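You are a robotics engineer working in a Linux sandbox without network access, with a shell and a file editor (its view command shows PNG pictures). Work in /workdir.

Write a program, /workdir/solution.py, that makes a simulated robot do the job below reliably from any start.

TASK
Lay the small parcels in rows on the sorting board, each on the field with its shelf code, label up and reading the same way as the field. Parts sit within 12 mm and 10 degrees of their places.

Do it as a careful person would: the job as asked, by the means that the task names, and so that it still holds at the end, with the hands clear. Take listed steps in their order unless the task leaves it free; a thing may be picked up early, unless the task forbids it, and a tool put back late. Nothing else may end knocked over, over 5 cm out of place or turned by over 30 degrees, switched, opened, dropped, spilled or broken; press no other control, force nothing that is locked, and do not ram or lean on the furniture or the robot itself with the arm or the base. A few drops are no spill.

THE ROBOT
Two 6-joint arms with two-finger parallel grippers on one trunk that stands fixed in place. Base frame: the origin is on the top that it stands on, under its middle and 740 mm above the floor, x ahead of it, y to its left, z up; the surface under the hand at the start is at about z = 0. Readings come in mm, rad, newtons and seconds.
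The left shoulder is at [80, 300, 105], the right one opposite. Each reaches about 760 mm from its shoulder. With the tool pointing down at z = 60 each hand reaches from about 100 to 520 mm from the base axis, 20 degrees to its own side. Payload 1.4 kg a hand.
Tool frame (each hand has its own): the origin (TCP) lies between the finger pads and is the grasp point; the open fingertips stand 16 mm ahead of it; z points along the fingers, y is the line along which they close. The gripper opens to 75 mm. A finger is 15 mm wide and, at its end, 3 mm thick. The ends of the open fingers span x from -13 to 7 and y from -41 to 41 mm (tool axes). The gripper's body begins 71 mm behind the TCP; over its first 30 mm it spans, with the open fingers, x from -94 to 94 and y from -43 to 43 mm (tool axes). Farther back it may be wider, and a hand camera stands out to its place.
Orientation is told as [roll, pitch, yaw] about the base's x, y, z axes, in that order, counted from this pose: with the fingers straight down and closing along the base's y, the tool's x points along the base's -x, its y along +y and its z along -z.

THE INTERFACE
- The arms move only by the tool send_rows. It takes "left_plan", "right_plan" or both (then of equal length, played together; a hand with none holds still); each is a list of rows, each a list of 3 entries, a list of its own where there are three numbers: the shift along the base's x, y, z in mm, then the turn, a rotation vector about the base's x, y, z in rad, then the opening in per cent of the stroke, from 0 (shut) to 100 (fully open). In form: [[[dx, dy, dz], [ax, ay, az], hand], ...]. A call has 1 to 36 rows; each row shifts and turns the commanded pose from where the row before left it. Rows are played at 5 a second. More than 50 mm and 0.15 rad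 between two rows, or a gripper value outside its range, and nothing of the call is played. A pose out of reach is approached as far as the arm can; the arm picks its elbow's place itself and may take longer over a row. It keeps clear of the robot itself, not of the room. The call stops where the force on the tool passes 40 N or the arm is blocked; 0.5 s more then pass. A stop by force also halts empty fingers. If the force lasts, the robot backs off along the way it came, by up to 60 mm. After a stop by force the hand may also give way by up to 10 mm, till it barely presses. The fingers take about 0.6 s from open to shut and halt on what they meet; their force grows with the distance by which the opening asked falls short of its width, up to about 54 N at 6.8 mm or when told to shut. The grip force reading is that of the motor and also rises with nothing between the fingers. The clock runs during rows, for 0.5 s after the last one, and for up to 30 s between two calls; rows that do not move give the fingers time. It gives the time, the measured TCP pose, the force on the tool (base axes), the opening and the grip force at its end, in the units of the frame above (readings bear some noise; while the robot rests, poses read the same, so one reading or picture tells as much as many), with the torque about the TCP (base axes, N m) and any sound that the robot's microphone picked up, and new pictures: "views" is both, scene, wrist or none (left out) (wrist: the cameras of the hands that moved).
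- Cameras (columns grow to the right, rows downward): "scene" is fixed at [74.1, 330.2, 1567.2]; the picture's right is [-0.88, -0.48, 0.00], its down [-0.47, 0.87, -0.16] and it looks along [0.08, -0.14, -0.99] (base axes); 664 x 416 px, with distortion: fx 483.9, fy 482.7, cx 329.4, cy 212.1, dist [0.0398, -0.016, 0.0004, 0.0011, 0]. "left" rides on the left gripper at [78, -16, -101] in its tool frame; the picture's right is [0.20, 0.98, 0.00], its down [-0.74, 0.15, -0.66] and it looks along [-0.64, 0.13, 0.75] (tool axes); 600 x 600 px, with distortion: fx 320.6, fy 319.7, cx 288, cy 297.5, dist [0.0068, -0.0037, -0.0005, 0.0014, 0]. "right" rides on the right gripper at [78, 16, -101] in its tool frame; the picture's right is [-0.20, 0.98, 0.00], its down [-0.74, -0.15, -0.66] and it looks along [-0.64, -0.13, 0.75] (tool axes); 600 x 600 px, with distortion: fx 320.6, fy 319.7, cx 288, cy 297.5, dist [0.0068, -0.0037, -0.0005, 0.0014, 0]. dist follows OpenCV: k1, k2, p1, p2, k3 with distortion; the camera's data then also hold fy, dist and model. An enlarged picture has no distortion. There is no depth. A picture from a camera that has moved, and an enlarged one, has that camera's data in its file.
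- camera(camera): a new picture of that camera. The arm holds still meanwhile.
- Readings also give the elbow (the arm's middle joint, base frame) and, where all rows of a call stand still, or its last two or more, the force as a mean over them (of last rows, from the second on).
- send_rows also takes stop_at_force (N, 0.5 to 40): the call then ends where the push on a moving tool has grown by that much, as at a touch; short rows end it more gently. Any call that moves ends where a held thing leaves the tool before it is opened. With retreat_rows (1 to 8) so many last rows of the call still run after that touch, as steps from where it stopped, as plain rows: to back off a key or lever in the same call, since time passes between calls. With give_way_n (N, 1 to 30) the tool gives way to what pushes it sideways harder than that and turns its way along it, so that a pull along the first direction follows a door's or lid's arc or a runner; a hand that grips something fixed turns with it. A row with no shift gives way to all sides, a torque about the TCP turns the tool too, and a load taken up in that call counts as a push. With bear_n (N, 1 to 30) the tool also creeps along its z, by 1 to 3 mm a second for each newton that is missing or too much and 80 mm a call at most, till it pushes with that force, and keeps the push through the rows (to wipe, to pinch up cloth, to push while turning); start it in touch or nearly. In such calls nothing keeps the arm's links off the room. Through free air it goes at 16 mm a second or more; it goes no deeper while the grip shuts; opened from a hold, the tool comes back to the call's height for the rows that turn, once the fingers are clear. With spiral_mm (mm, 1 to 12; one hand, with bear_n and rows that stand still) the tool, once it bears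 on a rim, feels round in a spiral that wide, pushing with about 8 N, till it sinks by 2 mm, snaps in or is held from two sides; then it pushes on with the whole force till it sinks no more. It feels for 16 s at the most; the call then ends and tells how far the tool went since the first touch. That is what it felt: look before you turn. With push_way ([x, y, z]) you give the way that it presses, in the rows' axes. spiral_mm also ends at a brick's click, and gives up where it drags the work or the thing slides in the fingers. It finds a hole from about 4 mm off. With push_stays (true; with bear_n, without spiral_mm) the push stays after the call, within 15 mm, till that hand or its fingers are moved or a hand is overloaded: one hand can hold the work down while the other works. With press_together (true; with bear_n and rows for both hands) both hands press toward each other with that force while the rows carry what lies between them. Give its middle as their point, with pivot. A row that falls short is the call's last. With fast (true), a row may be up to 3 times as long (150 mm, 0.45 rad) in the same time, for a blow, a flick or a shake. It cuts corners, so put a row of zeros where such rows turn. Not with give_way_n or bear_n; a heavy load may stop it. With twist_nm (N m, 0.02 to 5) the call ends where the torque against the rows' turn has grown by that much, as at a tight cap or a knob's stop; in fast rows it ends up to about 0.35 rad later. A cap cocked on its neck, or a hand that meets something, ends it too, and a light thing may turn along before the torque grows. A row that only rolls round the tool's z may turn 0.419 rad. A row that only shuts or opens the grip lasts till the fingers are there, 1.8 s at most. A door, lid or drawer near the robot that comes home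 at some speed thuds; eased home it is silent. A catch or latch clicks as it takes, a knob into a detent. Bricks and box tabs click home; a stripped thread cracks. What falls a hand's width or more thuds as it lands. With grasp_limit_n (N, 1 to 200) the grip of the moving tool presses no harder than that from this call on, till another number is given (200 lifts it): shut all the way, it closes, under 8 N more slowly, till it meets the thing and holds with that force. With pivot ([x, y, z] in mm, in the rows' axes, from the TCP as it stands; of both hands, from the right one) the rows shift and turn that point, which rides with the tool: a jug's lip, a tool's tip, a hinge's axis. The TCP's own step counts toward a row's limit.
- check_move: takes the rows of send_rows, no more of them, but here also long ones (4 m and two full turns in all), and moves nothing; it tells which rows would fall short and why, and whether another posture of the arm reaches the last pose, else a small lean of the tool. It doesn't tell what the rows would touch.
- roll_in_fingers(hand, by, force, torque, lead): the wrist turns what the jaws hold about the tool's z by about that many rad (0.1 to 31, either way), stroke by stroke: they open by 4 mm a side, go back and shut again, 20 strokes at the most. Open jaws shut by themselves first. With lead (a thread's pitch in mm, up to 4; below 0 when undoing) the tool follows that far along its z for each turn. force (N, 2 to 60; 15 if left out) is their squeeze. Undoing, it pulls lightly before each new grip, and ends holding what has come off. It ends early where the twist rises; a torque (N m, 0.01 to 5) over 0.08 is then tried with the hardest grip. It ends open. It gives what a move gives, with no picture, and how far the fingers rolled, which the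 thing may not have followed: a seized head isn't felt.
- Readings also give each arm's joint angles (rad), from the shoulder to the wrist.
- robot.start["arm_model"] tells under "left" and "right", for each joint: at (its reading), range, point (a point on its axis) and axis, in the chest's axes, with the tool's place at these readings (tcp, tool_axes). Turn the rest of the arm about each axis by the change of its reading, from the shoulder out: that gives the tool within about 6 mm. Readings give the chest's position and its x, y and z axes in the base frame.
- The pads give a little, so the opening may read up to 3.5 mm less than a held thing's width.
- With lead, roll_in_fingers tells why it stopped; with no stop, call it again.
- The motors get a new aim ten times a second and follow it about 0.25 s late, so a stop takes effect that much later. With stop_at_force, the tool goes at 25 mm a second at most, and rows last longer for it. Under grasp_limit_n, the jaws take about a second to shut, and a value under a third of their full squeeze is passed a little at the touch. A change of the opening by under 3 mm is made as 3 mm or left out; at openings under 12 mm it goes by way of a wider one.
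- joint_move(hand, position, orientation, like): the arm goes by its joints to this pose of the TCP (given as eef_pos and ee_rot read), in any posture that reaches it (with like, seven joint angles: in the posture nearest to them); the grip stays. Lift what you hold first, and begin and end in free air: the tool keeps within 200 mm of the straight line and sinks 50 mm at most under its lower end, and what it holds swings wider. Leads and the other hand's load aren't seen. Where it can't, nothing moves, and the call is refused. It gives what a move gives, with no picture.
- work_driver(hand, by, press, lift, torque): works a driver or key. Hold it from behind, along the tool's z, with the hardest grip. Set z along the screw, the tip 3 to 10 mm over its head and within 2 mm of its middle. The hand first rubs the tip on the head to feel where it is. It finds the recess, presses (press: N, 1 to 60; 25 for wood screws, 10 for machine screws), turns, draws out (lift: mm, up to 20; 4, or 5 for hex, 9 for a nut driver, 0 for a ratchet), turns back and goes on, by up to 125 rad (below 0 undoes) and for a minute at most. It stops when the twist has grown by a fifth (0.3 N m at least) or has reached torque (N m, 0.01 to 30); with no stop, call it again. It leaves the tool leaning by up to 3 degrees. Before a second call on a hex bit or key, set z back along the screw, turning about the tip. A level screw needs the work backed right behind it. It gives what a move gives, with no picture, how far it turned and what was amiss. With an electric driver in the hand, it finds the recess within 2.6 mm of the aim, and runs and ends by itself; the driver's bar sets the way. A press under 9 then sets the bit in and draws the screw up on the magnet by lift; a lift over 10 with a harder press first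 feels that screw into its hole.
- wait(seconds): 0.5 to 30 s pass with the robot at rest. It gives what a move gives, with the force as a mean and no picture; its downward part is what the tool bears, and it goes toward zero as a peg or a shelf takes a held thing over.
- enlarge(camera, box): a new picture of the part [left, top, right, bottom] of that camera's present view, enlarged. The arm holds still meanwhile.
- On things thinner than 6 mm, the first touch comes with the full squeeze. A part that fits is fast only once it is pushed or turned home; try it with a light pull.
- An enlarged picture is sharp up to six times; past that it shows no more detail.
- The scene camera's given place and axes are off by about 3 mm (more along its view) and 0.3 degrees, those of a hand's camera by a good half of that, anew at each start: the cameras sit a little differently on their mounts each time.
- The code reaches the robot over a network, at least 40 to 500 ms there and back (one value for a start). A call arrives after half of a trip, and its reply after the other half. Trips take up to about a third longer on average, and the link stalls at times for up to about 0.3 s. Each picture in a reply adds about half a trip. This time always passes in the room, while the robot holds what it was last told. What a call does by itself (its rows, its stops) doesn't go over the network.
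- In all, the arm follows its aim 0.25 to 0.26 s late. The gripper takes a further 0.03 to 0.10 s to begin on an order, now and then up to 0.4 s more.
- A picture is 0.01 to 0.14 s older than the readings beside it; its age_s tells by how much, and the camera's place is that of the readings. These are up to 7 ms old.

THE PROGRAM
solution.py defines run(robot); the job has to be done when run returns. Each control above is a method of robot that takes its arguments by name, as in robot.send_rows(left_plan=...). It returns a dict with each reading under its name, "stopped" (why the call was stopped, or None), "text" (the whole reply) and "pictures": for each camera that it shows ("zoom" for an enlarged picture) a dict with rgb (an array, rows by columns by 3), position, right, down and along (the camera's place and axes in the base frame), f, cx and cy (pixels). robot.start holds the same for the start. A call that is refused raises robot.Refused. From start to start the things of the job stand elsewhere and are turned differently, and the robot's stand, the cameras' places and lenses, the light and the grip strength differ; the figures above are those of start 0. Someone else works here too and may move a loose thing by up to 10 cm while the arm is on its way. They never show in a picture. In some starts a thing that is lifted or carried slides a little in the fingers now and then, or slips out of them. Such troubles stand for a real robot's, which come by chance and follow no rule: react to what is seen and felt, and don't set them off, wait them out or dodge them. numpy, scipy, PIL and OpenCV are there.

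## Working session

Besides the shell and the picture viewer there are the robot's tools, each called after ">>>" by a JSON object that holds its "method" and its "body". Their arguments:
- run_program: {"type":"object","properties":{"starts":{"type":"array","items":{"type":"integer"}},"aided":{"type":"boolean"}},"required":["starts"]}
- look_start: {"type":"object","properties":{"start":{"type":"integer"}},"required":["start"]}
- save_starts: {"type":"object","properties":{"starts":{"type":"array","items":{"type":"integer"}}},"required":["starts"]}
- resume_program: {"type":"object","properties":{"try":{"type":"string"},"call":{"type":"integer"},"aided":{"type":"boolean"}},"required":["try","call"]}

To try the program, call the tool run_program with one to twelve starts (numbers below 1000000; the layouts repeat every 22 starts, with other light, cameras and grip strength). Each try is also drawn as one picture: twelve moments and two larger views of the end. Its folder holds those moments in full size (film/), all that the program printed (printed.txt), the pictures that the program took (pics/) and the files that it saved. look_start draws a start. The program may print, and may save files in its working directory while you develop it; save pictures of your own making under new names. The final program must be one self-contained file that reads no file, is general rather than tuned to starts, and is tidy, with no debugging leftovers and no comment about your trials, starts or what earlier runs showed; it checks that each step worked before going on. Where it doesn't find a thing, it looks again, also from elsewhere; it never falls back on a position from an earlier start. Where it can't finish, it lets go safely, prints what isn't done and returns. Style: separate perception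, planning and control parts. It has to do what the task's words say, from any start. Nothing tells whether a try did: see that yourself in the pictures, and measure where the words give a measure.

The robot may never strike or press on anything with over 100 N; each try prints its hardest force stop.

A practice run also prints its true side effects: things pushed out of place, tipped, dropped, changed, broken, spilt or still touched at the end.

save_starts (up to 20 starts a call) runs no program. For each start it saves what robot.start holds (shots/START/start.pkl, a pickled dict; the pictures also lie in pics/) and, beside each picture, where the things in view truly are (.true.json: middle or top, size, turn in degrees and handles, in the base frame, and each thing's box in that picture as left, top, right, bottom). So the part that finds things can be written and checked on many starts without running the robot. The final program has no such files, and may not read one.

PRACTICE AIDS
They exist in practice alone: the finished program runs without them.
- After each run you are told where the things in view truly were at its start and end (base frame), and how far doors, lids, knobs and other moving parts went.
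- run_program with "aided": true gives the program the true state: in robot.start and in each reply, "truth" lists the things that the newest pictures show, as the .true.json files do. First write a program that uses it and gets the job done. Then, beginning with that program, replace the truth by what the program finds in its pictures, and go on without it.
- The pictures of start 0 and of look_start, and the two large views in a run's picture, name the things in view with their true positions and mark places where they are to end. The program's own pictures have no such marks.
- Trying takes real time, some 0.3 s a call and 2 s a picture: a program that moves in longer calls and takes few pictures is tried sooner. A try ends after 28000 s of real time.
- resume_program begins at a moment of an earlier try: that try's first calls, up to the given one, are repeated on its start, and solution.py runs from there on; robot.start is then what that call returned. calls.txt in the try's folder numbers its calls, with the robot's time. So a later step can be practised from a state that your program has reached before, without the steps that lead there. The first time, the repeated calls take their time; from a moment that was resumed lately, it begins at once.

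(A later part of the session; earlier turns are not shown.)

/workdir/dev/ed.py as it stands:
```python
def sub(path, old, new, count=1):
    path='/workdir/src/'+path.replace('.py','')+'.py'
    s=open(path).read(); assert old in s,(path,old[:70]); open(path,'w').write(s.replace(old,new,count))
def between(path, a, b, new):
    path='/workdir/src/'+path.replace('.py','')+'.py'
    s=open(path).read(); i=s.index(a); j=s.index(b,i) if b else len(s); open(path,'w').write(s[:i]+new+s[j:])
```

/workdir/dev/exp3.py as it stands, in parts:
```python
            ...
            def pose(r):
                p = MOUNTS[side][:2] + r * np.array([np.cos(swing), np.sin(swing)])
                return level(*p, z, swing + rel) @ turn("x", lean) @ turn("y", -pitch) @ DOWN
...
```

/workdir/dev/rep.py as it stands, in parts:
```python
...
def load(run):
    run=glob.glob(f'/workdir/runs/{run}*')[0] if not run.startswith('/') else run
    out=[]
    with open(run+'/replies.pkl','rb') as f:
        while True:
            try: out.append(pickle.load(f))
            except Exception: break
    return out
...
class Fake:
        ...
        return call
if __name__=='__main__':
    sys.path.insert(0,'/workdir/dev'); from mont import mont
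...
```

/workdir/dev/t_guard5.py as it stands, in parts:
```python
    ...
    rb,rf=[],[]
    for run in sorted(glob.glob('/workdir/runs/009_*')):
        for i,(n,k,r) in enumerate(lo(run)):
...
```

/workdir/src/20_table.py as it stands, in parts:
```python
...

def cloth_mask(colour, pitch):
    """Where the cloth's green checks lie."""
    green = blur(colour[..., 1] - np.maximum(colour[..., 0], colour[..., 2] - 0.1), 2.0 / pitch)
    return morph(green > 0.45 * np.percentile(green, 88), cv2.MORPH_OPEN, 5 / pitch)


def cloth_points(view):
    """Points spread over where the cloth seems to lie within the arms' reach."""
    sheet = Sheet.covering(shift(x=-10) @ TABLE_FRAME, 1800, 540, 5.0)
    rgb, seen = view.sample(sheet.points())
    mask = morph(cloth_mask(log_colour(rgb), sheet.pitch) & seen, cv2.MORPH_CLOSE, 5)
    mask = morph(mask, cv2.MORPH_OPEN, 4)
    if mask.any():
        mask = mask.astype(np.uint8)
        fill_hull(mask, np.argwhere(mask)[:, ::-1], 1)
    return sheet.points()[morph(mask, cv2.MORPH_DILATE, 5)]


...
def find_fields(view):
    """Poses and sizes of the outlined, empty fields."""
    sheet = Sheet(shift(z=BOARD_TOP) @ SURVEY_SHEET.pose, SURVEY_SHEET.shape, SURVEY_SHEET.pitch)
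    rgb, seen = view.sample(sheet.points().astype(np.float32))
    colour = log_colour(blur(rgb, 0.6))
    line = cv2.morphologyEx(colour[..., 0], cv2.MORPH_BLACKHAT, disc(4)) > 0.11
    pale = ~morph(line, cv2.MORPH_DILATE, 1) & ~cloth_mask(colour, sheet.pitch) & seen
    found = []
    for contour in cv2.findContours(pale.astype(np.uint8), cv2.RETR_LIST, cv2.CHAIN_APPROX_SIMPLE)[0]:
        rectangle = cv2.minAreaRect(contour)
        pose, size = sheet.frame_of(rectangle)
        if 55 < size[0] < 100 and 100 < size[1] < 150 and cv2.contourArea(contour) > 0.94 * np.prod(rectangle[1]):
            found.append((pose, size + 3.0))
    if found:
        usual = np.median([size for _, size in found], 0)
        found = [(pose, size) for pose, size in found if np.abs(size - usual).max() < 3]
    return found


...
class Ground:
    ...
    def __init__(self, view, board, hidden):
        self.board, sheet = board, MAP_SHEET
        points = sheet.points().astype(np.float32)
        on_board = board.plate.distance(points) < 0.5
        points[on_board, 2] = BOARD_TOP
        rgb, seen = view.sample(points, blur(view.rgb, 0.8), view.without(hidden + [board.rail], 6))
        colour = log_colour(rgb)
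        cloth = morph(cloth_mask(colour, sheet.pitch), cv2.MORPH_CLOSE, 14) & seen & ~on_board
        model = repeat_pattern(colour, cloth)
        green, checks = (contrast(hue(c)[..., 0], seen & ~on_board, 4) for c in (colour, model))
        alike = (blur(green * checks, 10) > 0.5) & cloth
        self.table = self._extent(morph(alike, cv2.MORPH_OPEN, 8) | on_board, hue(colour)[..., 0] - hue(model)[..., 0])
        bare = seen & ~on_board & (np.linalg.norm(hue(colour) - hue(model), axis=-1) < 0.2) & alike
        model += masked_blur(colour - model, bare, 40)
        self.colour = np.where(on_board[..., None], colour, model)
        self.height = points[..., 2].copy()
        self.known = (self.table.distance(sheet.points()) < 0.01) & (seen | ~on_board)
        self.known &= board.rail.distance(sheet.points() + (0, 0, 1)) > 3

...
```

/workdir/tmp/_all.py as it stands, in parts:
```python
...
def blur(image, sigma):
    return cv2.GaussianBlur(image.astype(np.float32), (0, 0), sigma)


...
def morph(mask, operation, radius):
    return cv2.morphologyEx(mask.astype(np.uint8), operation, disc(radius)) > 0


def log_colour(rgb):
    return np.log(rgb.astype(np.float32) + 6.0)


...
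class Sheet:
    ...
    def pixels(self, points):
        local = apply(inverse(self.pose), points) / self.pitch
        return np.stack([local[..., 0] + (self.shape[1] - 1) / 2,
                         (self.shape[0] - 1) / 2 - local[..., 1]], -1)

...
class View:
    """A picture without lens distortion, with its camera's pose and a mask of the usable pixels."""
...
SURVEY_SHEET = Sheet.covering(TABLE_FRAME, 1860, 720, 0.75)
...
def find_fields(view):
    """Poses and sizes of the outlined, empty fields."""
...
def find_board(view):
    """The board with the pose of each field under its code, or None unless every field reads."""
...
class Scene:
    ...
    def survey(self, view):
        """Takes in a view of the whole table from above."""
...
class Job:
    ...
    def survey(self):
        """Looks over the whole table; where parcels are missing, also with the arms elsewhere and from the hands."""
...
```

```bash
cd /workdir; cat src/70_job.py; cat dev/t_replay.py dev/debug.py dev/load.py dev/tr.sh
```

```text
# ======================================================================================
# The job
# ======================================================================================

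# Postures of the left arm, out of the other's way and the scene camera's; the right one mirrors them.
PARKS = (np.array([2.0, -0.1, 1.65, 1.4, 0.0, 0.0]), np.array([0.9, -0.5, 1.9, 1.4, 0.0, 0.0]))
LAST_STRETCH = 40.0
MOST_STEPS, MOST_SETBACKS, MOST_SWEEPS = 90, 25, 2


class Job:
    def __init__(self, robot):
        self.link = Link(robot)
        self.arms = {side: Arm(self.link, side) for side in SIDES}
        self.scene = self.planner = None
        self.working = None     # The arm that moved last.
        self.target = None      # The pose that its tool was to go to.
        self.current = None     # The parcel that was dealt with last.
        self.held = None        # Its box in the tool's frame and the tool's pose as it was taken, while it is held.
        self.surveyed, self.sweeps = False, 0

    @property
    def sides(self):
        """The arms, first the one that is at work."""
        return sorted(SIDES, key=lambda side: side != self.working)

    # ---- Moving about

    def rise(self, arm):
        """Lifts an empty hand above the parcels."""
        poses = self.planner.climb(arm.side, arm.tool, None)[1:] if self.planner else []
        if poses:
            arm.go(poses, 21.0)

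    def park(self, sides, posture=PARKS[0]):
        plans = {}
        for arm in (self.arms[side] for side in sides):
            joints = posture * (MIRROR[arm.side], 1, 1, 1, 1, 1)
            if np.abs(arm.joints - joints).max() > 0.15:
                self.rise(arm)
                arm.opening = STROKE
                plans[arm.side] = arm.swing_rows(joints)
        if plans and (stopped := self.link.send(plans)):
            raise Setback(f"parking was stopped ({stopped})")

    def travel(self, side, goal, load=None):
        """Takes an arm to above a tool pose and gives its camera's view from there."""
        arm = self.arms[side]
        self.park([other for other in SIDES if other != side])
        self.working, self.target = side, goal
        if not arm.calibration.samples:
            self.take_bearings(arm)
        arm.go(self.planner.route(side, arm.tool, goal, load))
        return self.look(arm, load)

    def take_bearings(self, arm):
        """Finds out over the board by how much an arm's readings are off."""
        for tool in self.planner.bearing_poses(arm.side):
            arm.go(self.planner.route(arm.side, arm.tool, tool))
            self.look(arm)
            if arm.calibration.samples:
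                return
        raise Setback(f"the {arm.side} camera doesn't find the board")

    def view(self, arm):
        return View.from_hand(self.link.picture(arm.side), arm.read, arm.tool, arm.width)

    def look(self, arm, load=None):
        """The hand camera's view, located on the ground where that is possible."""
        tool, view = arm.tool, self.view(arm)
        hidden = self.scene.others(None) + self.scene.fixtures + ([Box(tool @ load.pose, load.size)] if load else [])
        correction = self.scene.ground.locate(view, view.without(hidden, 5), 28 if arm.calibration.samples else 50)
        if correction is not None:
            arm.calibration.learn(arm.read, correction @ tool)
            view.pose = correction @ view.pose
        return view

    def lower(self, arm, pose, load=None):
        """Brings the tool straight down to a pose that is clear of the parcels."""
        above = self.planner.climb(arm.side, pose, load)[:0:-1]
        arm.go([step for step in above if step[2, 3] < arm.tool[2, 3] + 5] + [pose], 21.0, 14.0)

    # ---- Finding things

    def survey(self):
        """Looks over the whole table; where parcels are missing, also with the arms elsewhere and from the hands."""
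        for posture in PARKS:
            self.park(SIDES, posture)
            hidden = TRUNK + [box for arm in self.arms.values() for box in arm_boxes(arm.side, arm.joints)]
            view = self.link.overhead(hidden)
            if self.scene is None and (board := find_board(view)) is not None:
                self.scene = Scene(board)
                self.planner = Planner(self.scene, {side: arm.calibration for side, arm in self.arms.items()})
            if self.scene is not None:
                self.scene.survey(view)
                if self.scene.missing <= 0:
                    break
        if self.scene is None:
            raise Setback("the board's fields can't be made out")
        self.surveyed = True

    def sweep(self):
        """Has the hand cameras go over the table till no parcel is missing."""
        self.surveyed, self.sweeps = False, self.sweeps + 1
        for spot in self.planner.search_spots():
            side, tool = self.planner.viewpoint(Parcel(Box(spot, np.full(3, USUAL_HEIGHT))), self.sides, False)
            if side is not None and self.scene.missing > 0:
                self.scene.search(self.travel(side, tool), spot)

    def confirm(self, view, parcel):
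        """The parcel that a close view shows at this one's place."""
        found = self.scene.examine(view, parcel)
        if found is None:
            raise Setback("a parcel isn't where it was expected")
        self.scene.assign()
        self.current = found
        return found

    def inspect(self, parcel, sideways):
        """Has a hand camera look at a parcel's top, or at one of its long sides."""
        side, tool = self.planner.viewpoint(parcel, self.sides, sideways)
        if side is None:
            raise Setback("a parcel can't be looked at")
        self.arms[side].opening = STROKE
        view = self.travel(side, tool)
        if self.confirm(view, parcel).label is None and sideways:
            self.scene.find_face(view, parcel)

    # ---- Moving parcels

    def approach(self, parcel, aim, move):
        """Hovers over the grasp until a close look confirms the move. Gives that move, or None if it is off."""
        for _ in range(3):
            arm, tool, before = self.arms[move.side], parcel.box.pose @ move.grasp, aim_for(parcel)
            arm.opening = STROKE
            found = self.confirm(self.travel(move.side, tool), parcel)
            if found is not parcel or aim_for(parcel) != before or (aim == "place" and self.scene.is_placed(parcel)):
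                return None
            move = self.planner.move_for(parcel, aim, 2, move.side)
            if move is None:
                break
            distance, angle = gap(tool, parcel.box.pose @ move.grasp)
            if move.side == arm.side and distance < 45 and angle < 0.45:
                return move
        parcel.failures += 1
        return None

    def keep_in_sight(self, arm, parcel, leeway):
        """Follows a parcel's label from close by, so that the fingers are aimed by the same view."""
        pose = parcel.box.pose
        if parcel.label is not None:
            seen = self.scene.follow(self.view(arm), parcel, True)
            distance, angle = gap(pose, parcel.box.pose)
            if seen is False or distance > leeway or angle > 0.35:
                raise Setback("a parcel has moved from under the hand")

    def pick(self, parcel, move):
        """Takes hold of a parcel."""
        arm, box = self.arms[move.side], parcel.box

        def over_grasp():
            return self.planner.reachable(move.side, box.pose @ shift(z=LAST_STRETCH) @ move.grasp)

        arm.opening, self.target = self.planner.opening_for(parcel, move), box.pose @ move.grasp
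        self.lower(arm, over_grasp())
        self.keep_in_sight(arm, parcel, 25)
        if arm.feel_to([over_grasp(), box.pose @ move.grasp]) > 8:
            raise Setback("the fingers can't get down beside a parcel")
        self.keep_in_sight(arm, parcel, 12)
        arm.grip(0.0)
        if abs(arm.width - box.size[0]) > 10:
            raise Setback("the fingers didn't close on the parcel")
        pose = inverse(arm.tool) @ box.pose
        across = np.sign(pose[1, 0]) * np.array([0.0, 1.0, 0.0])
        pose = moved(pose, np.r_[0.0, -pose[1, 3], 0.0, np.cross(pose[:3, 0], across)])
        box.size[0], parcel.eye, parcel.sized = arm.width + 0.5, None, True
        self.scene.lose(parcel)
        self.held = Box(pose, box.size), arm.tool

    def set_down(self, parcel, goal):
        """Carries the held parcel to a pose and opens the fingers there."""
        arm, (load, _) = self.arms[self.working], self.held
        view = self.travel(arm.side, goal @ inverse(load.pose), load)
        if arm.width < load.size[0] - 10:
            raise Setback("a parcel has slipped from the fingers")
        if parcel.label is not None:
            parcel.box.pose = arm.tool @ load.pose
            fit = parcel.find_label(view, view.usable, IN_HAND)
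            if fit.agreement > 0.68:
                load.pose = inverse(arm.tool) @ fit.pose
        tool = self.planner.reachable(arm.side, goal @ inverse(load.pose))
        sunk = Box(goal, load.size).corners()[:, 2].min() - Box(tool @ load.pose, load.size).corners()[:, 2].min()
        tool = shift(z=sunk - 0.5) @ tool
        self.lower(arm, self.planner.reachable(arm.side, shift(z=LAST_STRETCH) @ tool), load)
        if arm.feel_to([tool]) > 10 or arm.width < load.size[0] - 10:
            raise Setback("a parcel can't be set down")
        parcel.box.pose, self.held = arm.tool @ load.pose, None
        arm.grip(load.size[0] + 2 * PLACE_PLAY)
        self.scene.regain(parcel)

    def carry_out(self, parcel, move):
        """Moves a parcel and checks how it has come to lie."""
        arm = self.arms[move.side]
        self.pick(parcel, move)
        self.set_down(parcel, move.goal)
        if move.purpose == "tip":
            parcel.box = landed(parcel.box, self.scene.board)
            arm.go([retreat_from(move.goal) @ arm.tool], 8.0)
            self.rise(arm)
            self.inspect(parcel, False)
        else:
            self.rise(arm)
            self.confirm(self.look(arm), parcel)

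    def let_go(self):
        """Leaves the hands empty. A parcel that is still held goes back, or else down where it is."""
        if self.held is not None:
            arm, (load, taken_at) = self.arms[self.working], self.held
            try:
                if arm.width > load.size[0] - 10:
                    self.set_down(self.current, taken_at @ load.pose)
            except Setback:
                if arm.width > load.size[0] - 10:
                    height = Box(arm.tool @ load.pose, load.size).corners()[:, 2].min()
                    arm.feel_to([shift(z=BOARD_TOP - height) @ arm.tool])
            self.held = None
        for arm in self.arms.values():
            if arm.opening == 0.0:
                arm.grip(max(arm.width, 10) + 2 * PLACE_PLAY)

    # ---- The whole

    def step(self):
        """Does the next thing that is to be done; False if there is none."""
        scene, planner = self.scene, self.planner
        pending = [parcel for parcel in scene.parcels if not scene.is_placed(parcel) and parcel.failures < MOST_FAILURES
                   and (parcel.label is None or parcel.code is not None)]
        if perched := [parcel for parcel in pending if parcel.perched]:
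            self.current, self.surveyed = perched[0], False
            self.inspect(perched[0], False)
            return True
        blank = any(parcel.label is None for parcel in pending)
        begun = [parcel for parcel in pending if parcel is self.current and (parcel.label is None or not blank)]
        choice = planner.next_move(begun, self.working) or planner.next_move(pending, self.working)
        choice = choice or planner.clearing_move(pending, self.working)
        if choice is None:
            return False
        parcel, aim, move = choice
        self.current, self.surveyed = parcel, False
        if aim == "tip" and not parcel.faced:
            self.inspect(parcel, True)
        elif (move := self.approach(parcel, aim, move)) is not None:
            self.carry_out(parcel, move)
            if aim == "clear":
                self.current.failures += 1
                self.current = None
        return True

    def work(self):
        """Goes on till a look over the whole table shows nothing more that can be done."""
        setbacks, unsure = 0, True
        for _ in range(MOST_STEPS):
            try:
                if unsure:
                    self.let_go()
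                    self.current = None
                    self.survey()
                    unsure = False
                elif self.scene.missing > 0 and self.sweeps == 0:
                    self.sweep()
                elif self.step():
                    continue
                elif not self.surveyed:
                    unsure = True
                elif self.scene.drop_suspects() > 0 and self.sweeps < MOST_SWEEPS:
                    self.sweep()
                else:
                    return
            except (Setback, np.linalg.LinAlgError, cv2.error) as setback:
                print(f"Looking again: {setback}.")
                setbacks, unsure = setbacks + 1, True
                if self.current is not None:
                    self.current.failures += 1
                    self.planner.failed[self.working].append(self.target)
                if setbacks >= (MOST_SETBACKS if self.scene else 3):
                    return

    def finish(self):
        """Clears the hands and tells how things stand."""
        try:
            self.let_go()
            self.park(SIDES)
        except Setback as setback:
            print(f"The arms aren't parked: {setback}.")
        if self.scene is None:
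            print("Nothing is done: the board wasn't found.")
            return
        done = {parcel.code for parcel in self.scene.parcels if self.scene.is_placed(parcel, 11.0, 0.16)}
        undone = [code for code in self.scene.board.fields if code not in done]
        print(f"Not done: {', '.join(undone)}." if undone else "Every parcel lies on its field.")


def run(robot):
    job = Job(robot)
    job.work()
    job.finish()
"""Rebuilds the ground map of a run and gives its wrist views with the logged tool poses."""
import sys,re; sys.path.insert(0,'/workdir/dev')
from load import *
from rep import load as lo, full, Fake, Done
def first_scene(run):
    log=lo('/workdir/runs/'+run.replace('_','_start')); job=Job(Fake(log)); job.survey(); return log,job
def read_at(log,n,side):
    while side+'_eef_pos' not in log[n][2]: n-=1
    r=log[n][2]; pose=shift(*r[side+'_eef_pos']); pose[:3,:3]=Rotation.from_euler('xyz',r[side+'_ee_rot']).as_matrix(); return pose@DOWN,r[side+'_gripper_width']
def truth_at(log,n):
    SZ=dict(zip([f"{a}-{b}" for a in (8, 11) for b in range(1, 7)], [(52,108,50),(50,104,42),(46,88,54),(54,100,36),(48,110,46),(52,92,40),(48,98,33),(54,106,45),(46,102,38),(50,86,48),(52,96,31),(47,94,43)]))
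    out={}
    for _,_,r in log[:n+1]:
        for t in r.get('truth') or []:
            if 'parcel' in t['name']: out[min(SZ,key=lambda k:np.abs(np.array(SZ[k])-t['size']).sum())]=t
    return out
def views(run,log,job):
    """Yields call number, side, view (located if possible), located flag, hidden boxes."""
    for n,(name,kw,r) in enumerate(log):
        if name=='camera' and kw['camera'] in SIDES:
            side=kw['camera']; arm=job.arms[side]; read,w=read_at(log,n,side); tool=arm.calibration.true(read)
            view=View.from_hand(full(r)['pictures'][side],read,tool,w)
            yield n,arm,read,tool,view
def true_boxes(log,n,off):
    out={}
    for k,t in truth_at(log,n).items():
        c=np.array(t['centre'])+off; out[k]=Box(level(c[0],c[1],c[2]+27,np.radians(t['yaw'])),np.array([60,112,54.]) if t['tilt']<30 else np.array([112,112,54.]))
    return out


# ---------------- development logging (not part of the final program) ----------------
import pickle as _pickle, time as _time, traceback as _traceback
_T0 = _time.time()
_out = open("trace.txt", "w")
_state = dict(call=0, reply=None, truth={})
_SIZES = dict(zip([f"{a}-{b}" for a in (8, 11) for b in range(1, 7)], [(52,108,50),(50,104,42),(46,88,54),(54,100,36),(48,110,46),(52,92,40),(48,98,33),(54,106,45),(46,102,38),(50,86,48),(52,96,31),(47,94,43)]))
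def _log(*a):
    print(f"[{_state['call']}]", *a, file=_out, flush=True)
def _p(pose):
    return f"({pose[0,3]:.1f},{pose[1,3]:.1f},{pose[2,3]:.1f} y{np.degrees(yaw_of(pose)):.1f} t{np.degrees(min(tilt_of(pose),tilt_of(pose@DOWN))):.1f})"
def _d(a, b):
    d = difference(a, b)
    return f"{d[:3].round(1)} {np.degrees(d[3:]).round(1)}"
def _true_near(pose):
    ts = list(_state["truth"].items())
    if not ts: return ""
    k, t = min(ts, key=lambda kt: np.linalg.norm(np.array(kt[1]["centre"][:2]) - pose[:2, 3]))
    return f"true {k} {t['centre']} y{t['yaw']} t{t['tilt']}"
class _Recorder:
    def __init__(self, robot):
        self._robot, self.start, self.Refused = robot, robot.start, robot.Refused
        self._file = open("replies.pkl", "wb")
        self._keep("start", {}, robot.start)
    def _keep(self, name, kw, reply):
        slim = dict(reply)
        slim["pictures"] = {c: {k: (cv2.imencode(".png", v)[1].tobytes() if k == "rgb" else v) for k, v in p.items()} for c, p in (reply.get("pictures") or {}).items()}
        _pickle.dump((name, kw, slim), self._file); self._file.flush()
        for t in reply.get("truth") or []:
            if "parcel" in t["name"]:
                k = min(_SIZES, key=lambda k: np.abs(np.array(_SIZES[k]) - t["size"]).sum())
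                _state["truth"][k] = t
        _state["reply"] = reply
    def __getattr__(self, name):
        def call(**kw):
            _state["call"] += 1
            reply = getattr(self._robot, name)(**kw)
            self._keep(name, kw, reply)
            if name == "send_rows":
                sides = [s for s in SIDES if f"{s}_plan" in kw]
                _log("   rows", sides[0][0], len(kw[sides[0] + "_plan"]), f"t={reply['time_s']}", "F", reply[sides[0] + "_wrist_force"], "w", reply[sides[0] + "_gripper_width"], reply[sides[0] + "_grip_force"], reply["stopped"] or "", {k: v for k, v in reply.items() if not k.startswith(("left_", "right_", "chest", "time_s", "text", "pictures", "stopped", "truth")) and "joints allow" not in k} or "")
            return reply
        return call
def _wrap(cls, name, after=None, before=None):
    old = getattr(cls, name)
    def new(self, *a, **k):
        if before: before(self, *a, **k)
        r = old(self, *a, **k)
        if after: after(r, self, *a, **k)
        return r
    setattr(cls, name, new)
_wrap(Pattern, "fit", lambda r, s, v, u, pose, spread, sc: (s.pitch > 1 or v.eye[2] < 600) and _log("     fit", "ground" if s.pitch > 1 else "label", f"ag {r.agreement:.2f} area {r.area / (100 if s.pitch > 1 else s.area):.2f}", _d(pose, r.pose)))
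_wrap(Ground, "locate", lambda r, s, *a: r is None and _log("   NOT LOCATED"))
_wrap(Calibration, "learn", None, lambda s, read, true: _log("   located", s.side[0], _p(true), "miss", _d(s.true(read), true)))
_wrap(Arm, "follow", lambda r, s, poses, *a, **k: poses and _log("   ->", _p(poses[-1]), "err", _d(poses[-1], s.tool)))
_wrap(Scene, "survey", lambda r, s, v: [_log("survey", len(s.parcels))] + [_log("   ", p.code, _p(p.box.pose), p.box.size.round(1), "" if p.eye is None else "guess", "perched" if p.perched else "", "suspected" if p.suspected else "", _true_near(p.box.pose)) for p in s.parcels])
_wrap(Scene, "examine", lambda r, s, v, p: _log("  examine", p.code, "->", r and (_p(r.box.pose), r.box.size.round(1).tolist(), r.label is not None and sorted([(round(x), k) for k, x in r.readings[-1].items()])[::-1][:2]), _true_near(p.box.pose)))
_wrap(Outline, "fit", lambda r, s, g, *a: s.view.eye[2] < 600 and _log("     outline", _d(g.pose, r.pose), r.size.round(1), "support", np.round(s.support(r), 2)))
_old_share = print_share
def print_share(*a):
    r = _old_share(*a); _log("  print share", r); return r
_wrap(Job, "approach", None, lambda s, p, aim, m: _log("MOVE", p.code, aim, m.side, m.purpose, "from", _p(p.box.pose), "to", _p(m.goal), "grasp", _p(m.grasp), f"cost {m.cost:.1f}", f"real {_time.time() - _T0:.0f}"))
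_wrap(Job, "pick", lambda r, s, p, m: _log("  held", _p(s.held[0].pose), s.held[0].size.round(1), m.purpose, "to", _p(m.goal)))
_wrap(Job, "keep_in_sight", lambda r, s, a, p, l: _log("   sight", _p(p.box.pose), _true_near(p.box.pose)))
_wrap(Job, "sweep", None, lambda s: _log("SWEEP"))
_wrap(Job, "inspect", None, lambda s, p, sw: _log("INSPECT", p.code, _p(p.box.pose), "sideways" if sw else "top", "perched" if p.perched else ""))
_old_init = Setback.__init__
def _init(self, *a):
    _old_init(self, *a); _log("SETBACK", *a)
Setback.__init__ = _init
_run = run
def run(robot):
    try:
        _run(_Recorder(robot))
    except BaseException:
        _log(_traceback.format_exc()); raise
    _log("END real %.0f cpu %.0f" % (_time.time() - _T0, _time.process_time()))
import glob, pickle, sys, time
src=''.join(open(f).read() for f in sorted(glob.glob('/workdir/src/*.py')))
open('/workdir/tmp/_all.py','w').write(src)
sys.path.insert(0,'/workdir/tmp'); sys.path.insert(0,'/workdir/dev')
from _all import *
from mont import mont
LOGS={0:'/workdir/runs/005_start0/log.pkl',**{s:f'/workdir/runs/007_start{s}/log.pkl' for s in (2,5,10,15)}}
def survey(st):
    log=pickle.load(open(LOGS[st],'rb'))
    ov=[View.of(r['pictures']['scene']) for t,r in log if t=='scene'][0]
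    tiles=[View.of(r['pictures']['zoom']) for t,r in log if t=='zoom']
    import json
    tr=[t for t in json.load(open(f'/workdir/shots/{st}/pics/000_scene.true.json'))['things'] if 'parcel' in t['name']]
    return log,ov,overhead_view(ov,tiles,SURVEY_SHEET),tr
#!/bin/bash
# tr.sh run start from to
awk -F'[][]' -v a=$3 -v b=$4 '($2>=a && $2<=b)' /workdir/runs/$1_start$2/trace.txt | grep -v "fit ground" | sed 's/np.float64//g' | cut -c1-${5:-200}
```

```bash
cd /workdir; cat dev/rep.py; cat runs/011_start3/trace.txt | head -30; cat > dev/t_board.py <<'EOF'
import sys; sys.path.insert(0,'/workdir/dev')
from t_replay import *
import _all
def overheads(run,count=1):
    log=lo('/workdir/runs/'+run.replace('_','_start')); job=Job(Fake(log)); out=[]
    old=job.link.overhead
    class Enough(Exception): pass
    def oh(h):
        v=old(h); out.append(v)
        if len(out)>=count: raise Enough
        return v
    job.link.overhead=oh
    try: job.survey()
    except (Enough,Setback): pass
    return out
if __name__=='__main__':
    for run in sys.argv[1:]:
        v=overheads(run)[0]
        cv2.imwrite(f'/workdir/tmp/oh_{run}.png',(v.rgb*(0.5+0.5*v.usable[...,None])).astype(np.uint8)[...,::-1])
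        f=find_fields(v); print(run,len(f),[(p[:2,3].round(),s.round(1)) for p,s in f])
        print(find_board(v))
EOF
python3 dev/t_board.py 011_3 011_8
```

```text
import pickle, cv2, numpy as np, glob, sys
def load(run):
    run=glob.glob(f'/workdir/runs/{run}*')[0] if not run.startswith('/') else run
    out=[]
    with open(run+'/replies.pkl','rb') as f:
        while True:
            try: out.append(pickle.load(f))
            except Exception: break
    return out
def full(reply):
    r=dict(reply); r['pictures']={c:{k:(cv2.imdecode(np.frombuffer(v,np.uint8),1) if k=='rgb' else v) for k,v in p.items()} for c,p in reply['pictures'].items()}
    return r
def pic(log,n):
    p=full(log[n][2])['pictures']; return next(iter(p.values()))['rgb'][...,::-1].copy()
class Done(BaseException): pass
class Fake:
    class Refused(Exception): pass
    def __init__(s,log,stop=None): s.log,s.n,s.start,s.stop=log,0,full(log[0][2]),stop or len(log)-1
    def __getattr__(s,name):
        def call(**k):
            s.n+=1
            if s.n>s.stop or s.log[s.n][0]!=name: raise Done((s.n,name))
            return full(s.log[s.n][2])
        return call
if __name__=='__main__':
    sys.path.insert(0,'/workdir/dev'); from mont import mont
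    log=load(sys.argv[1]); ns=[int(a) for a in sys.argv[4:]]
    mont([pic(log,n) for n in ns],int(sys.argv[2]),'/workdir/tmp/a.png',float(sys.argv[3]),ns)
[1]    rows l 27 t=6.2 F [-0.2, 2.1, 1.1] w 74.9 0.0  
[14]    rows l 14 t=17.6 F [0.3, 1.9, 2.6] w 74.9 0.0  
[26] SETBACK the board's fields can't be made out
[27]    rows l 14 t=29.4 F [2.2, -2.4, -3.1] w 74.9 0.1  
[40]    rows l 14 t=41.2 F [-1.9, -0.2, -0.1] w 74.9 0.0  
[52] SETBACK the board's fields can't be made out
[53]    rows l 14 t=52.6 F [1.5, -1.1, -1.5] w 74.9 0.1  
[66]    rows l 14 t=64.2 F [-0.4, 2.5, 1.4] w 74.9 0.1  
[78] SETBACK the board's fields can't be made out
[79]    rows l 14 t=75.7 F [-0.9, 2.4, 1.5] w 74.9 0.0  
[79] END real 144 cpu 8
011_3 0 []
None
011_8 0 []
None
```

View /workdir/tmp/oh_011_3.png

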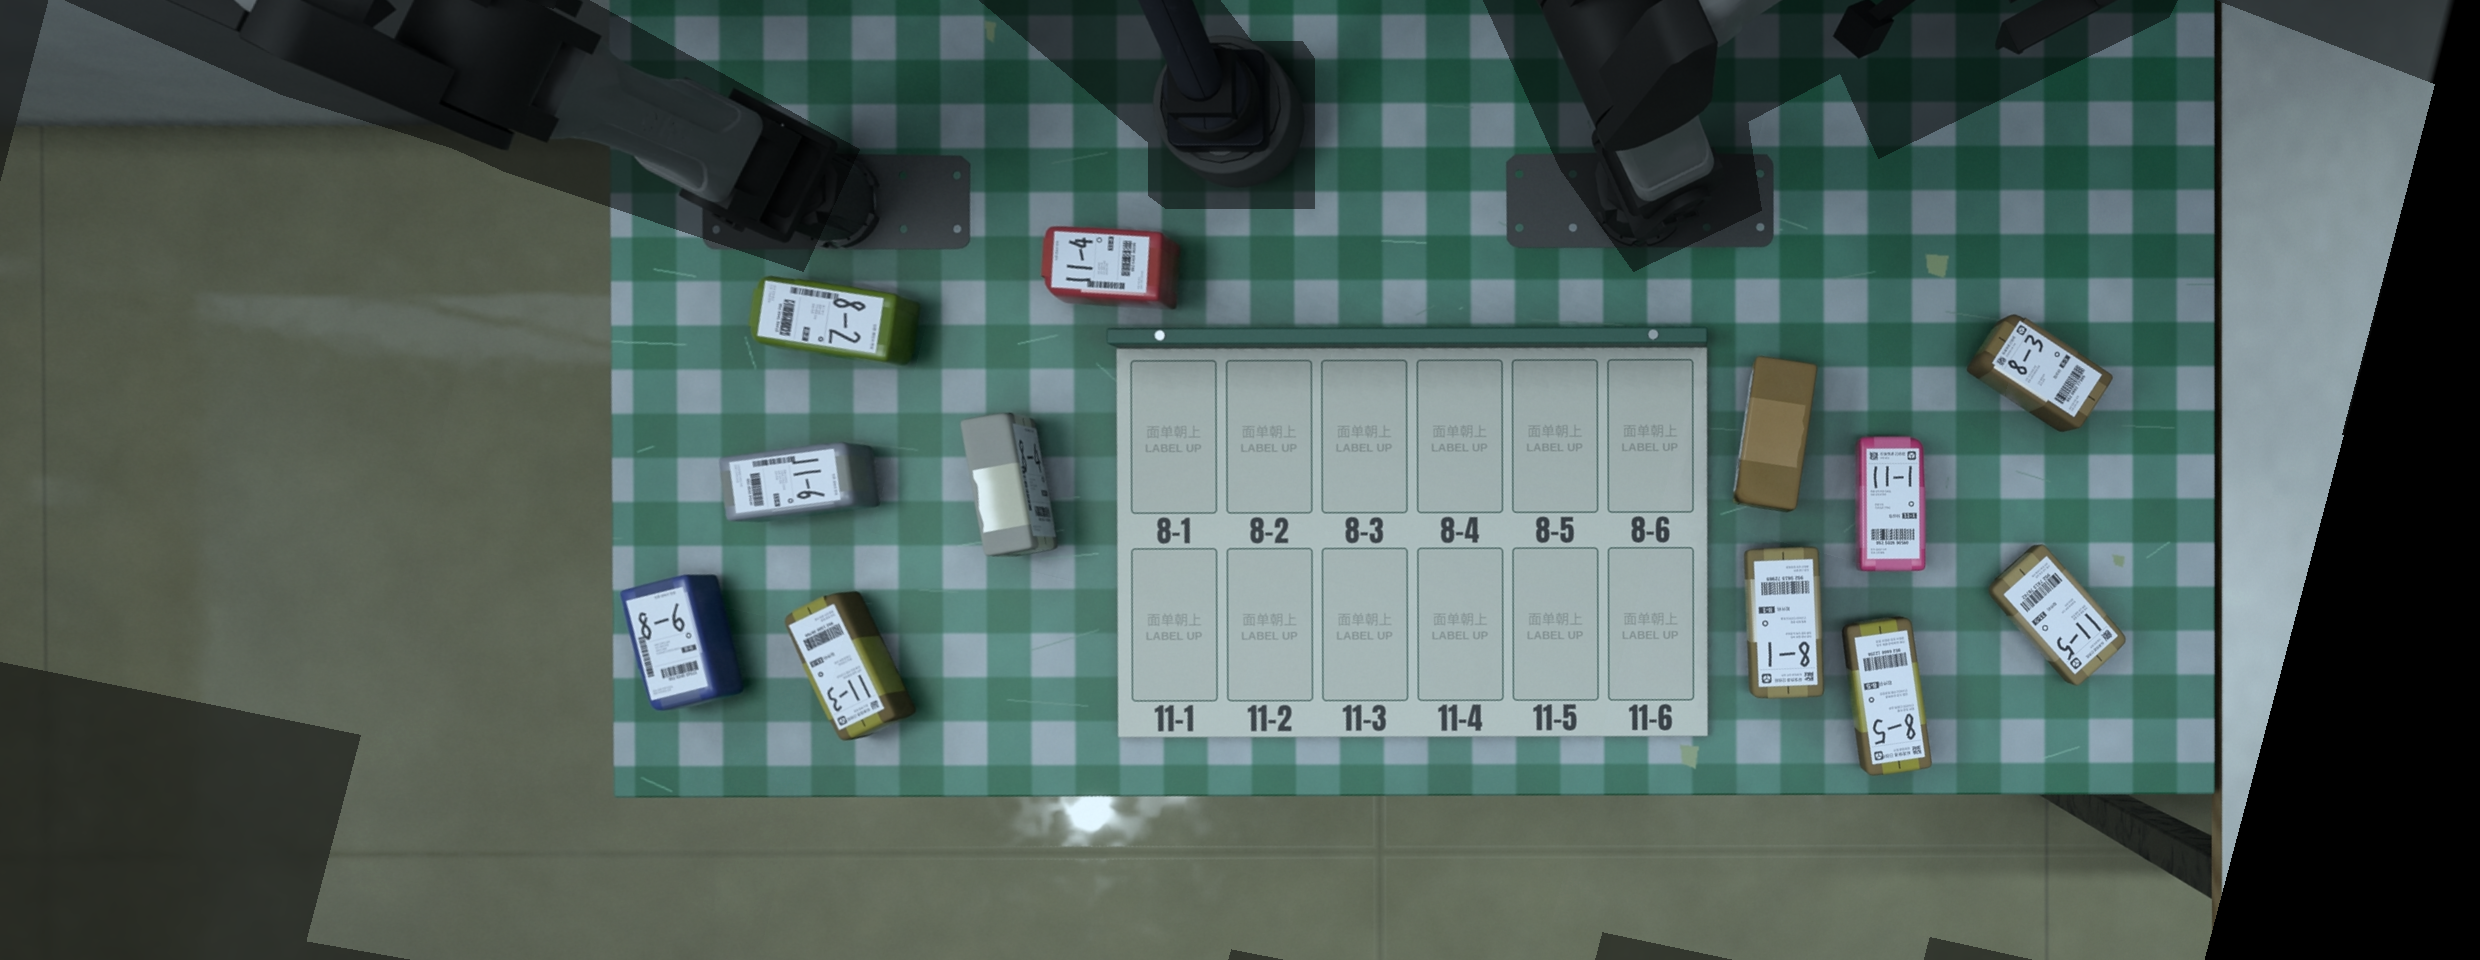

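View /workdir/tmp/oh_011_8.png

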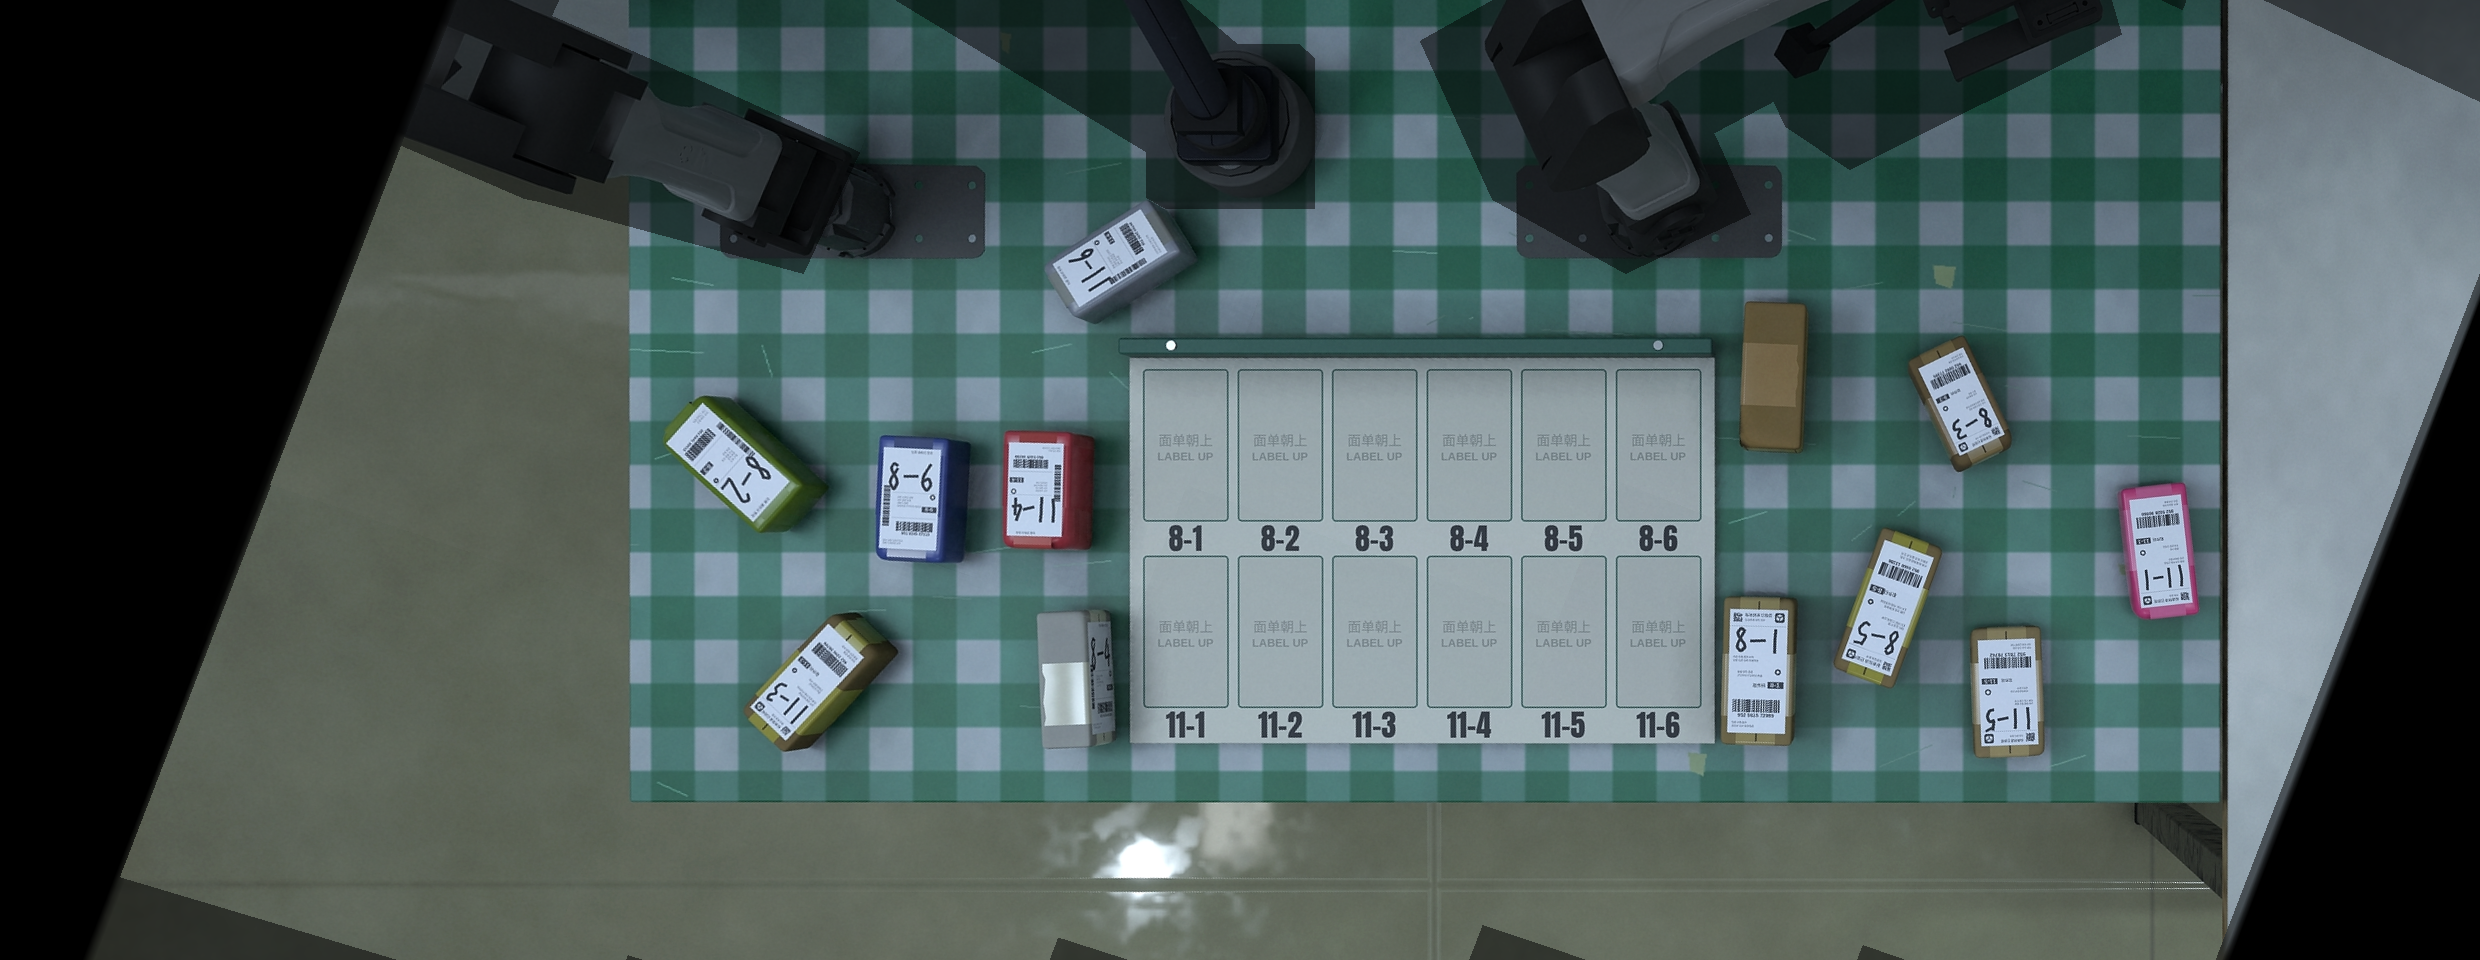

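```bash
cd /workdir; cat > dev/t_board2.py <<'EOF'
import sys; sys.path.insert(0,'/workdir/dev')
from t_board import *
import os
def cached(run):
    f=f'/workdir/tmp/ohv_{run}.pkl'
    if not os.path.exists(f):
        v=overheads(run)[0]; pickle.dump((v.rgb,v.pose,v.matrix,v.usable),open(f,'wb'))
    return View(*pickle.load(open(f,'rb')))
RUNS=[os.path.basename(p).replace('_start','_') for p in sorted(glob.glob('/workdir/runs/009_*')+glob.glob('/workdir/runs/011_*')+glob.glob('/workdir/runs/008_*'))]
if __name__=='__main__':
  for run in RUNS:
    v=cached(run)
    colour=log_colour(blur(v.rgb,0.6)); green=blur(colour[...,1]-np.maximum(colour[...,0],colour[...,2]-0.1),2/0.75)
    b=find_board(v)
    c=SURVEY_SHEET.pixels(b.plate.pose[:3,3] if b else np.array([300,130,0])).astype(int)
    w=np.s_[c[1]-150:c[1]+150,c[0]-250:c[0]+250]
    print(run,'thr %.3f'%(0.45*np.percentile(green,88)),'board green %.3f'%np.median(green[w]),'board rgb',np.median(v.rgb[w].reshape(-1,3),0),b is not None, np.percentile(green[v.usable>0],(5,20,50,88)).round(2))
EOF
python3 dev/t_board2.py
```

```text
008_0 thr 0.074 board green 0.030 board rgb [181. 186. 186.] True [0.   0.01 0.04 0.18]
009_1 thr 0.103 board green 0.019 board rgb [157. 160. 154.] True [-0.01  0.    0.04  0.24]
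009_10 thr 0.095 board green -0.014 board rgb [187. 184. 178.] True [-0.03 -0.02  0.02  0.23]
009_11 thr 0.112 board green -0.055 board rgb [156. 148. 138.] True [-0.08 -0.07 -0.04  0.26]
009_12 thr 0.091 board green 0.003 board rgb [170. 170. 166.] True [-0.02 -0.    0.03  0.22]
009_15 thr 0.054 board green 0.036 board rgb [145. 150. 157.] True [-0.03  0.01  0.03  0.13]
009_2 thr 0.069 board green 0.054 board rgb [183. 193. 198.] True [-0.01  0.03  0.05  0.16]
009_22 thr 0.087 board green 0.012 board rgb [161. 162. 158.] True [-0.01  0.01  0.04  0.21]
009_5 thr 0.092 board green 0.040 board rgb [151. 158. 153.] True [0.02 0.03 0.06 0.22]
011_13 thr 0.092 board green -0.008 board rgb [158. 157. 153.] True [-0.03 -0.02  0.01  0.22]
011_14 thr 0.071 board green -0.040 board rgb [175. 167. 168.] True [-0.07 -0.06 -0.03  0.17]
011_16 thr 0.072 board green 0.020 board rgb [188. 192. 194.] True [-0.    0.01  0.03  0.17]
011_17 thr 0.100 board green -0.000 board rgb [163. 163. 158.] True [-0.02 -0.01  0.02  0.23]
011_18 thr 0.091 board green 0.039 board rgb [136. 141. 139.] True [0.01 0.03 0.06 0.22]
011_19 thr 0.102 board green 0.011 board rgb [156. 158. 151.] True [-0.01  0.01  0.06  0.25]
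011_3 thr 0.078 board green 0.090 board rgb [161. 177. 177.] False [0.02 0.06 0.08 0.18]
011_4 thr 0.111 board green -0.047 board rgb [171. 162. 151.] True [-0.08 -0.07 -0.03  0.26]
011_6 thr 0.125 board green -0.081 board rgb [169. 155. 141.] True [-0.1  -0.08 -0.06  0.29]
011_7 thr 0.079 board green -0.014 board rgb [173. 171. 172.] True [-0.05 -0.03 -0.    0.19]
011_8 thr 0.063 board green 0.070 board rgb [154. 168. 173.] False [-0.01  0.04  0.07  0.15]
011_9 thr 0.068 board green 0.038 board rgb [148. 154. 158.] True [-0.02  0.01  0.04  0.17]
```

```bash
cd /workdir; cat dev/ed.py; python3 - <<'EOF'
import sys; sys.path.insert(0,'dev')
from ed import *
f='src/20_table.py'
between(f,'def cloth_mask(','def cloth_points(','''def cloth_mask(colour, seen, pitch):
    """Where the cloth's green checks lie. The palest things in view tell the picture's colour cast."""
    paleness = colour.min(-1)
    colour = colour - np.median(colour[seen & (paleness >= np.percentile(paleness[seen], 88))], 0)
    green = blur(colour[..., 1] - np.maximum(colour[..., 0], colour[..., 2] - 0.1), 2.0 / pitch)
    return morph(green > 0.45 * np.percentile(green[seen], 88), cv2.MORPH_OPEN, 5 / pitch) & seen


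''')
sub(f,'cloth_mask(log_colour(rgb), sheet.pitch) & seen,','cloth_mask(log_colour(rgb), seen, sheet.pitch),')
sub(f,''' & ~cloth_mask(colour, sheet.pitch) & seen
''',''' & seen
''')
sub(f,'cloth_mask(colour, sheet.pitch), cv2.MORPH_CLOSE, 14)','cloth_mask(colour, seen, sheet.pitch), cv2.MORPH_CLOSE, 14)')
EOF
grep -n "cloth_mask" src/*.py; sed -n 10,24p src/20_table.py; python3 - <<'EOF'
import sys; sys.path.insert(0,'/workdir/dev')
from t_replay import *
from t_board2 import RUNS
# the raw first survey pictures of each run
for run in RUNS:
    log=lo('/workdir/runs/'+run.replace('_','_start'))
    n=[i for i,(name,kw,r) in enumerate(log) if name=='camera' and kw['camera']=='scene'][0]
    m=n+1
    while log[m][0]=='enlarge': m+=1
    pickle.dump((log[0],log[n-1],log[n:m]),open(f'/workdir/tmp/raw_{run}.pkl','wb'))
    print(run,n,m-n-1,end='; ')
EOF
```

```text
def sub(path, old, new, count=1):
    path='/workdir/src/'+path.replace('.py','')+'.py'
    s=open(path).read(); assert old in s,(path,old[:70]); open(path,'w').write(s.replace(old,new,count))
def between(path, a, b, new):
    path='/workdir/src/'+path.replace('.py','')+'.py'
    s=open(path).read(); i=s.index(a); j=s.index(b,i) if b else len(s); open(path,'w').write(s[:i]+new+s[j:])
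src/20_table.py:12:def cloth_mask(colour, pitch):
src/20_table.py:22:    mask = morph(cloth_mask(log_colour(rgb), sheet.pitch) & seen, cv2.MORPH_CLOSE, 5)
src/20_table.py:87:    pale = ~morph(line, cv2.MORPH_DILATE, 1) & ~cloth_mask(colour, sheet.pitch) & seen
src/20_table.py:145:        cloth = morph(cloth_mask(colour, sheet.pitch), cv2.MORPH_CLOSE, 14) & seen & ~on_board


def cloth_mask(colour, pitch):
    """Where the cloth's green checks lie."""
    green = blur(colour[..., 1] - np.maximum(colour[..., 0], colour[..., 2] - 0.1), 2.0 / pitch)
    return morph(green > 0.45 * np.percentile(green, 88), cv2.MORPH_OPEN, 5 / pitch)


def cloth_points(view):
    """Points spread over where the cloth seems to lie within the arms' reach."""
    sheet = Sheet.covering(shift(x=-10) @ TABLE_FRAME, 1800, 540, 5.0)
    rgb, seen = view.sample(sheet.points())
    mask = morph(cloth_mask(log_colour(rgb), sheet.pitch) & seen, cv2.MORPH_CLOSE, 5)
    mask = morph(mask, cv2.MORPH_OPEN, 4)
    if mask.any():
008_0 2 10; 009_1 2 10; 009_10 2 9; 009_11 2 11; 009_12 2 10; 009_15 2 8; 009_2 2 10; 009_22 2 10; 009_5 2 10; 011_13 2 10; 011_14 2 10; 011_16 2 10; 011_17 2 10; 011_18 2 10; 011_19 2 6; 011_3 2 11; 011_4 2 10; 011_6 2 10; 011_7 2 10; 011_8 2 10; 011_9 2 10; Traceback (most recent call last):
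  File "<stdin>", line 4, in <module>
  File "/workdir/dev/ed.py", line 6, in between
    s=open(path).read(); i=s.index(a); j=s.index(b,i) if b else len(s); open(path,'w').write(s[:i]+new+s[j:])
      ~~~~^^^^^^
FileNotFoundError: [Errno 2] No such file or directory: '/workdir/src/src/20_table.py'
```

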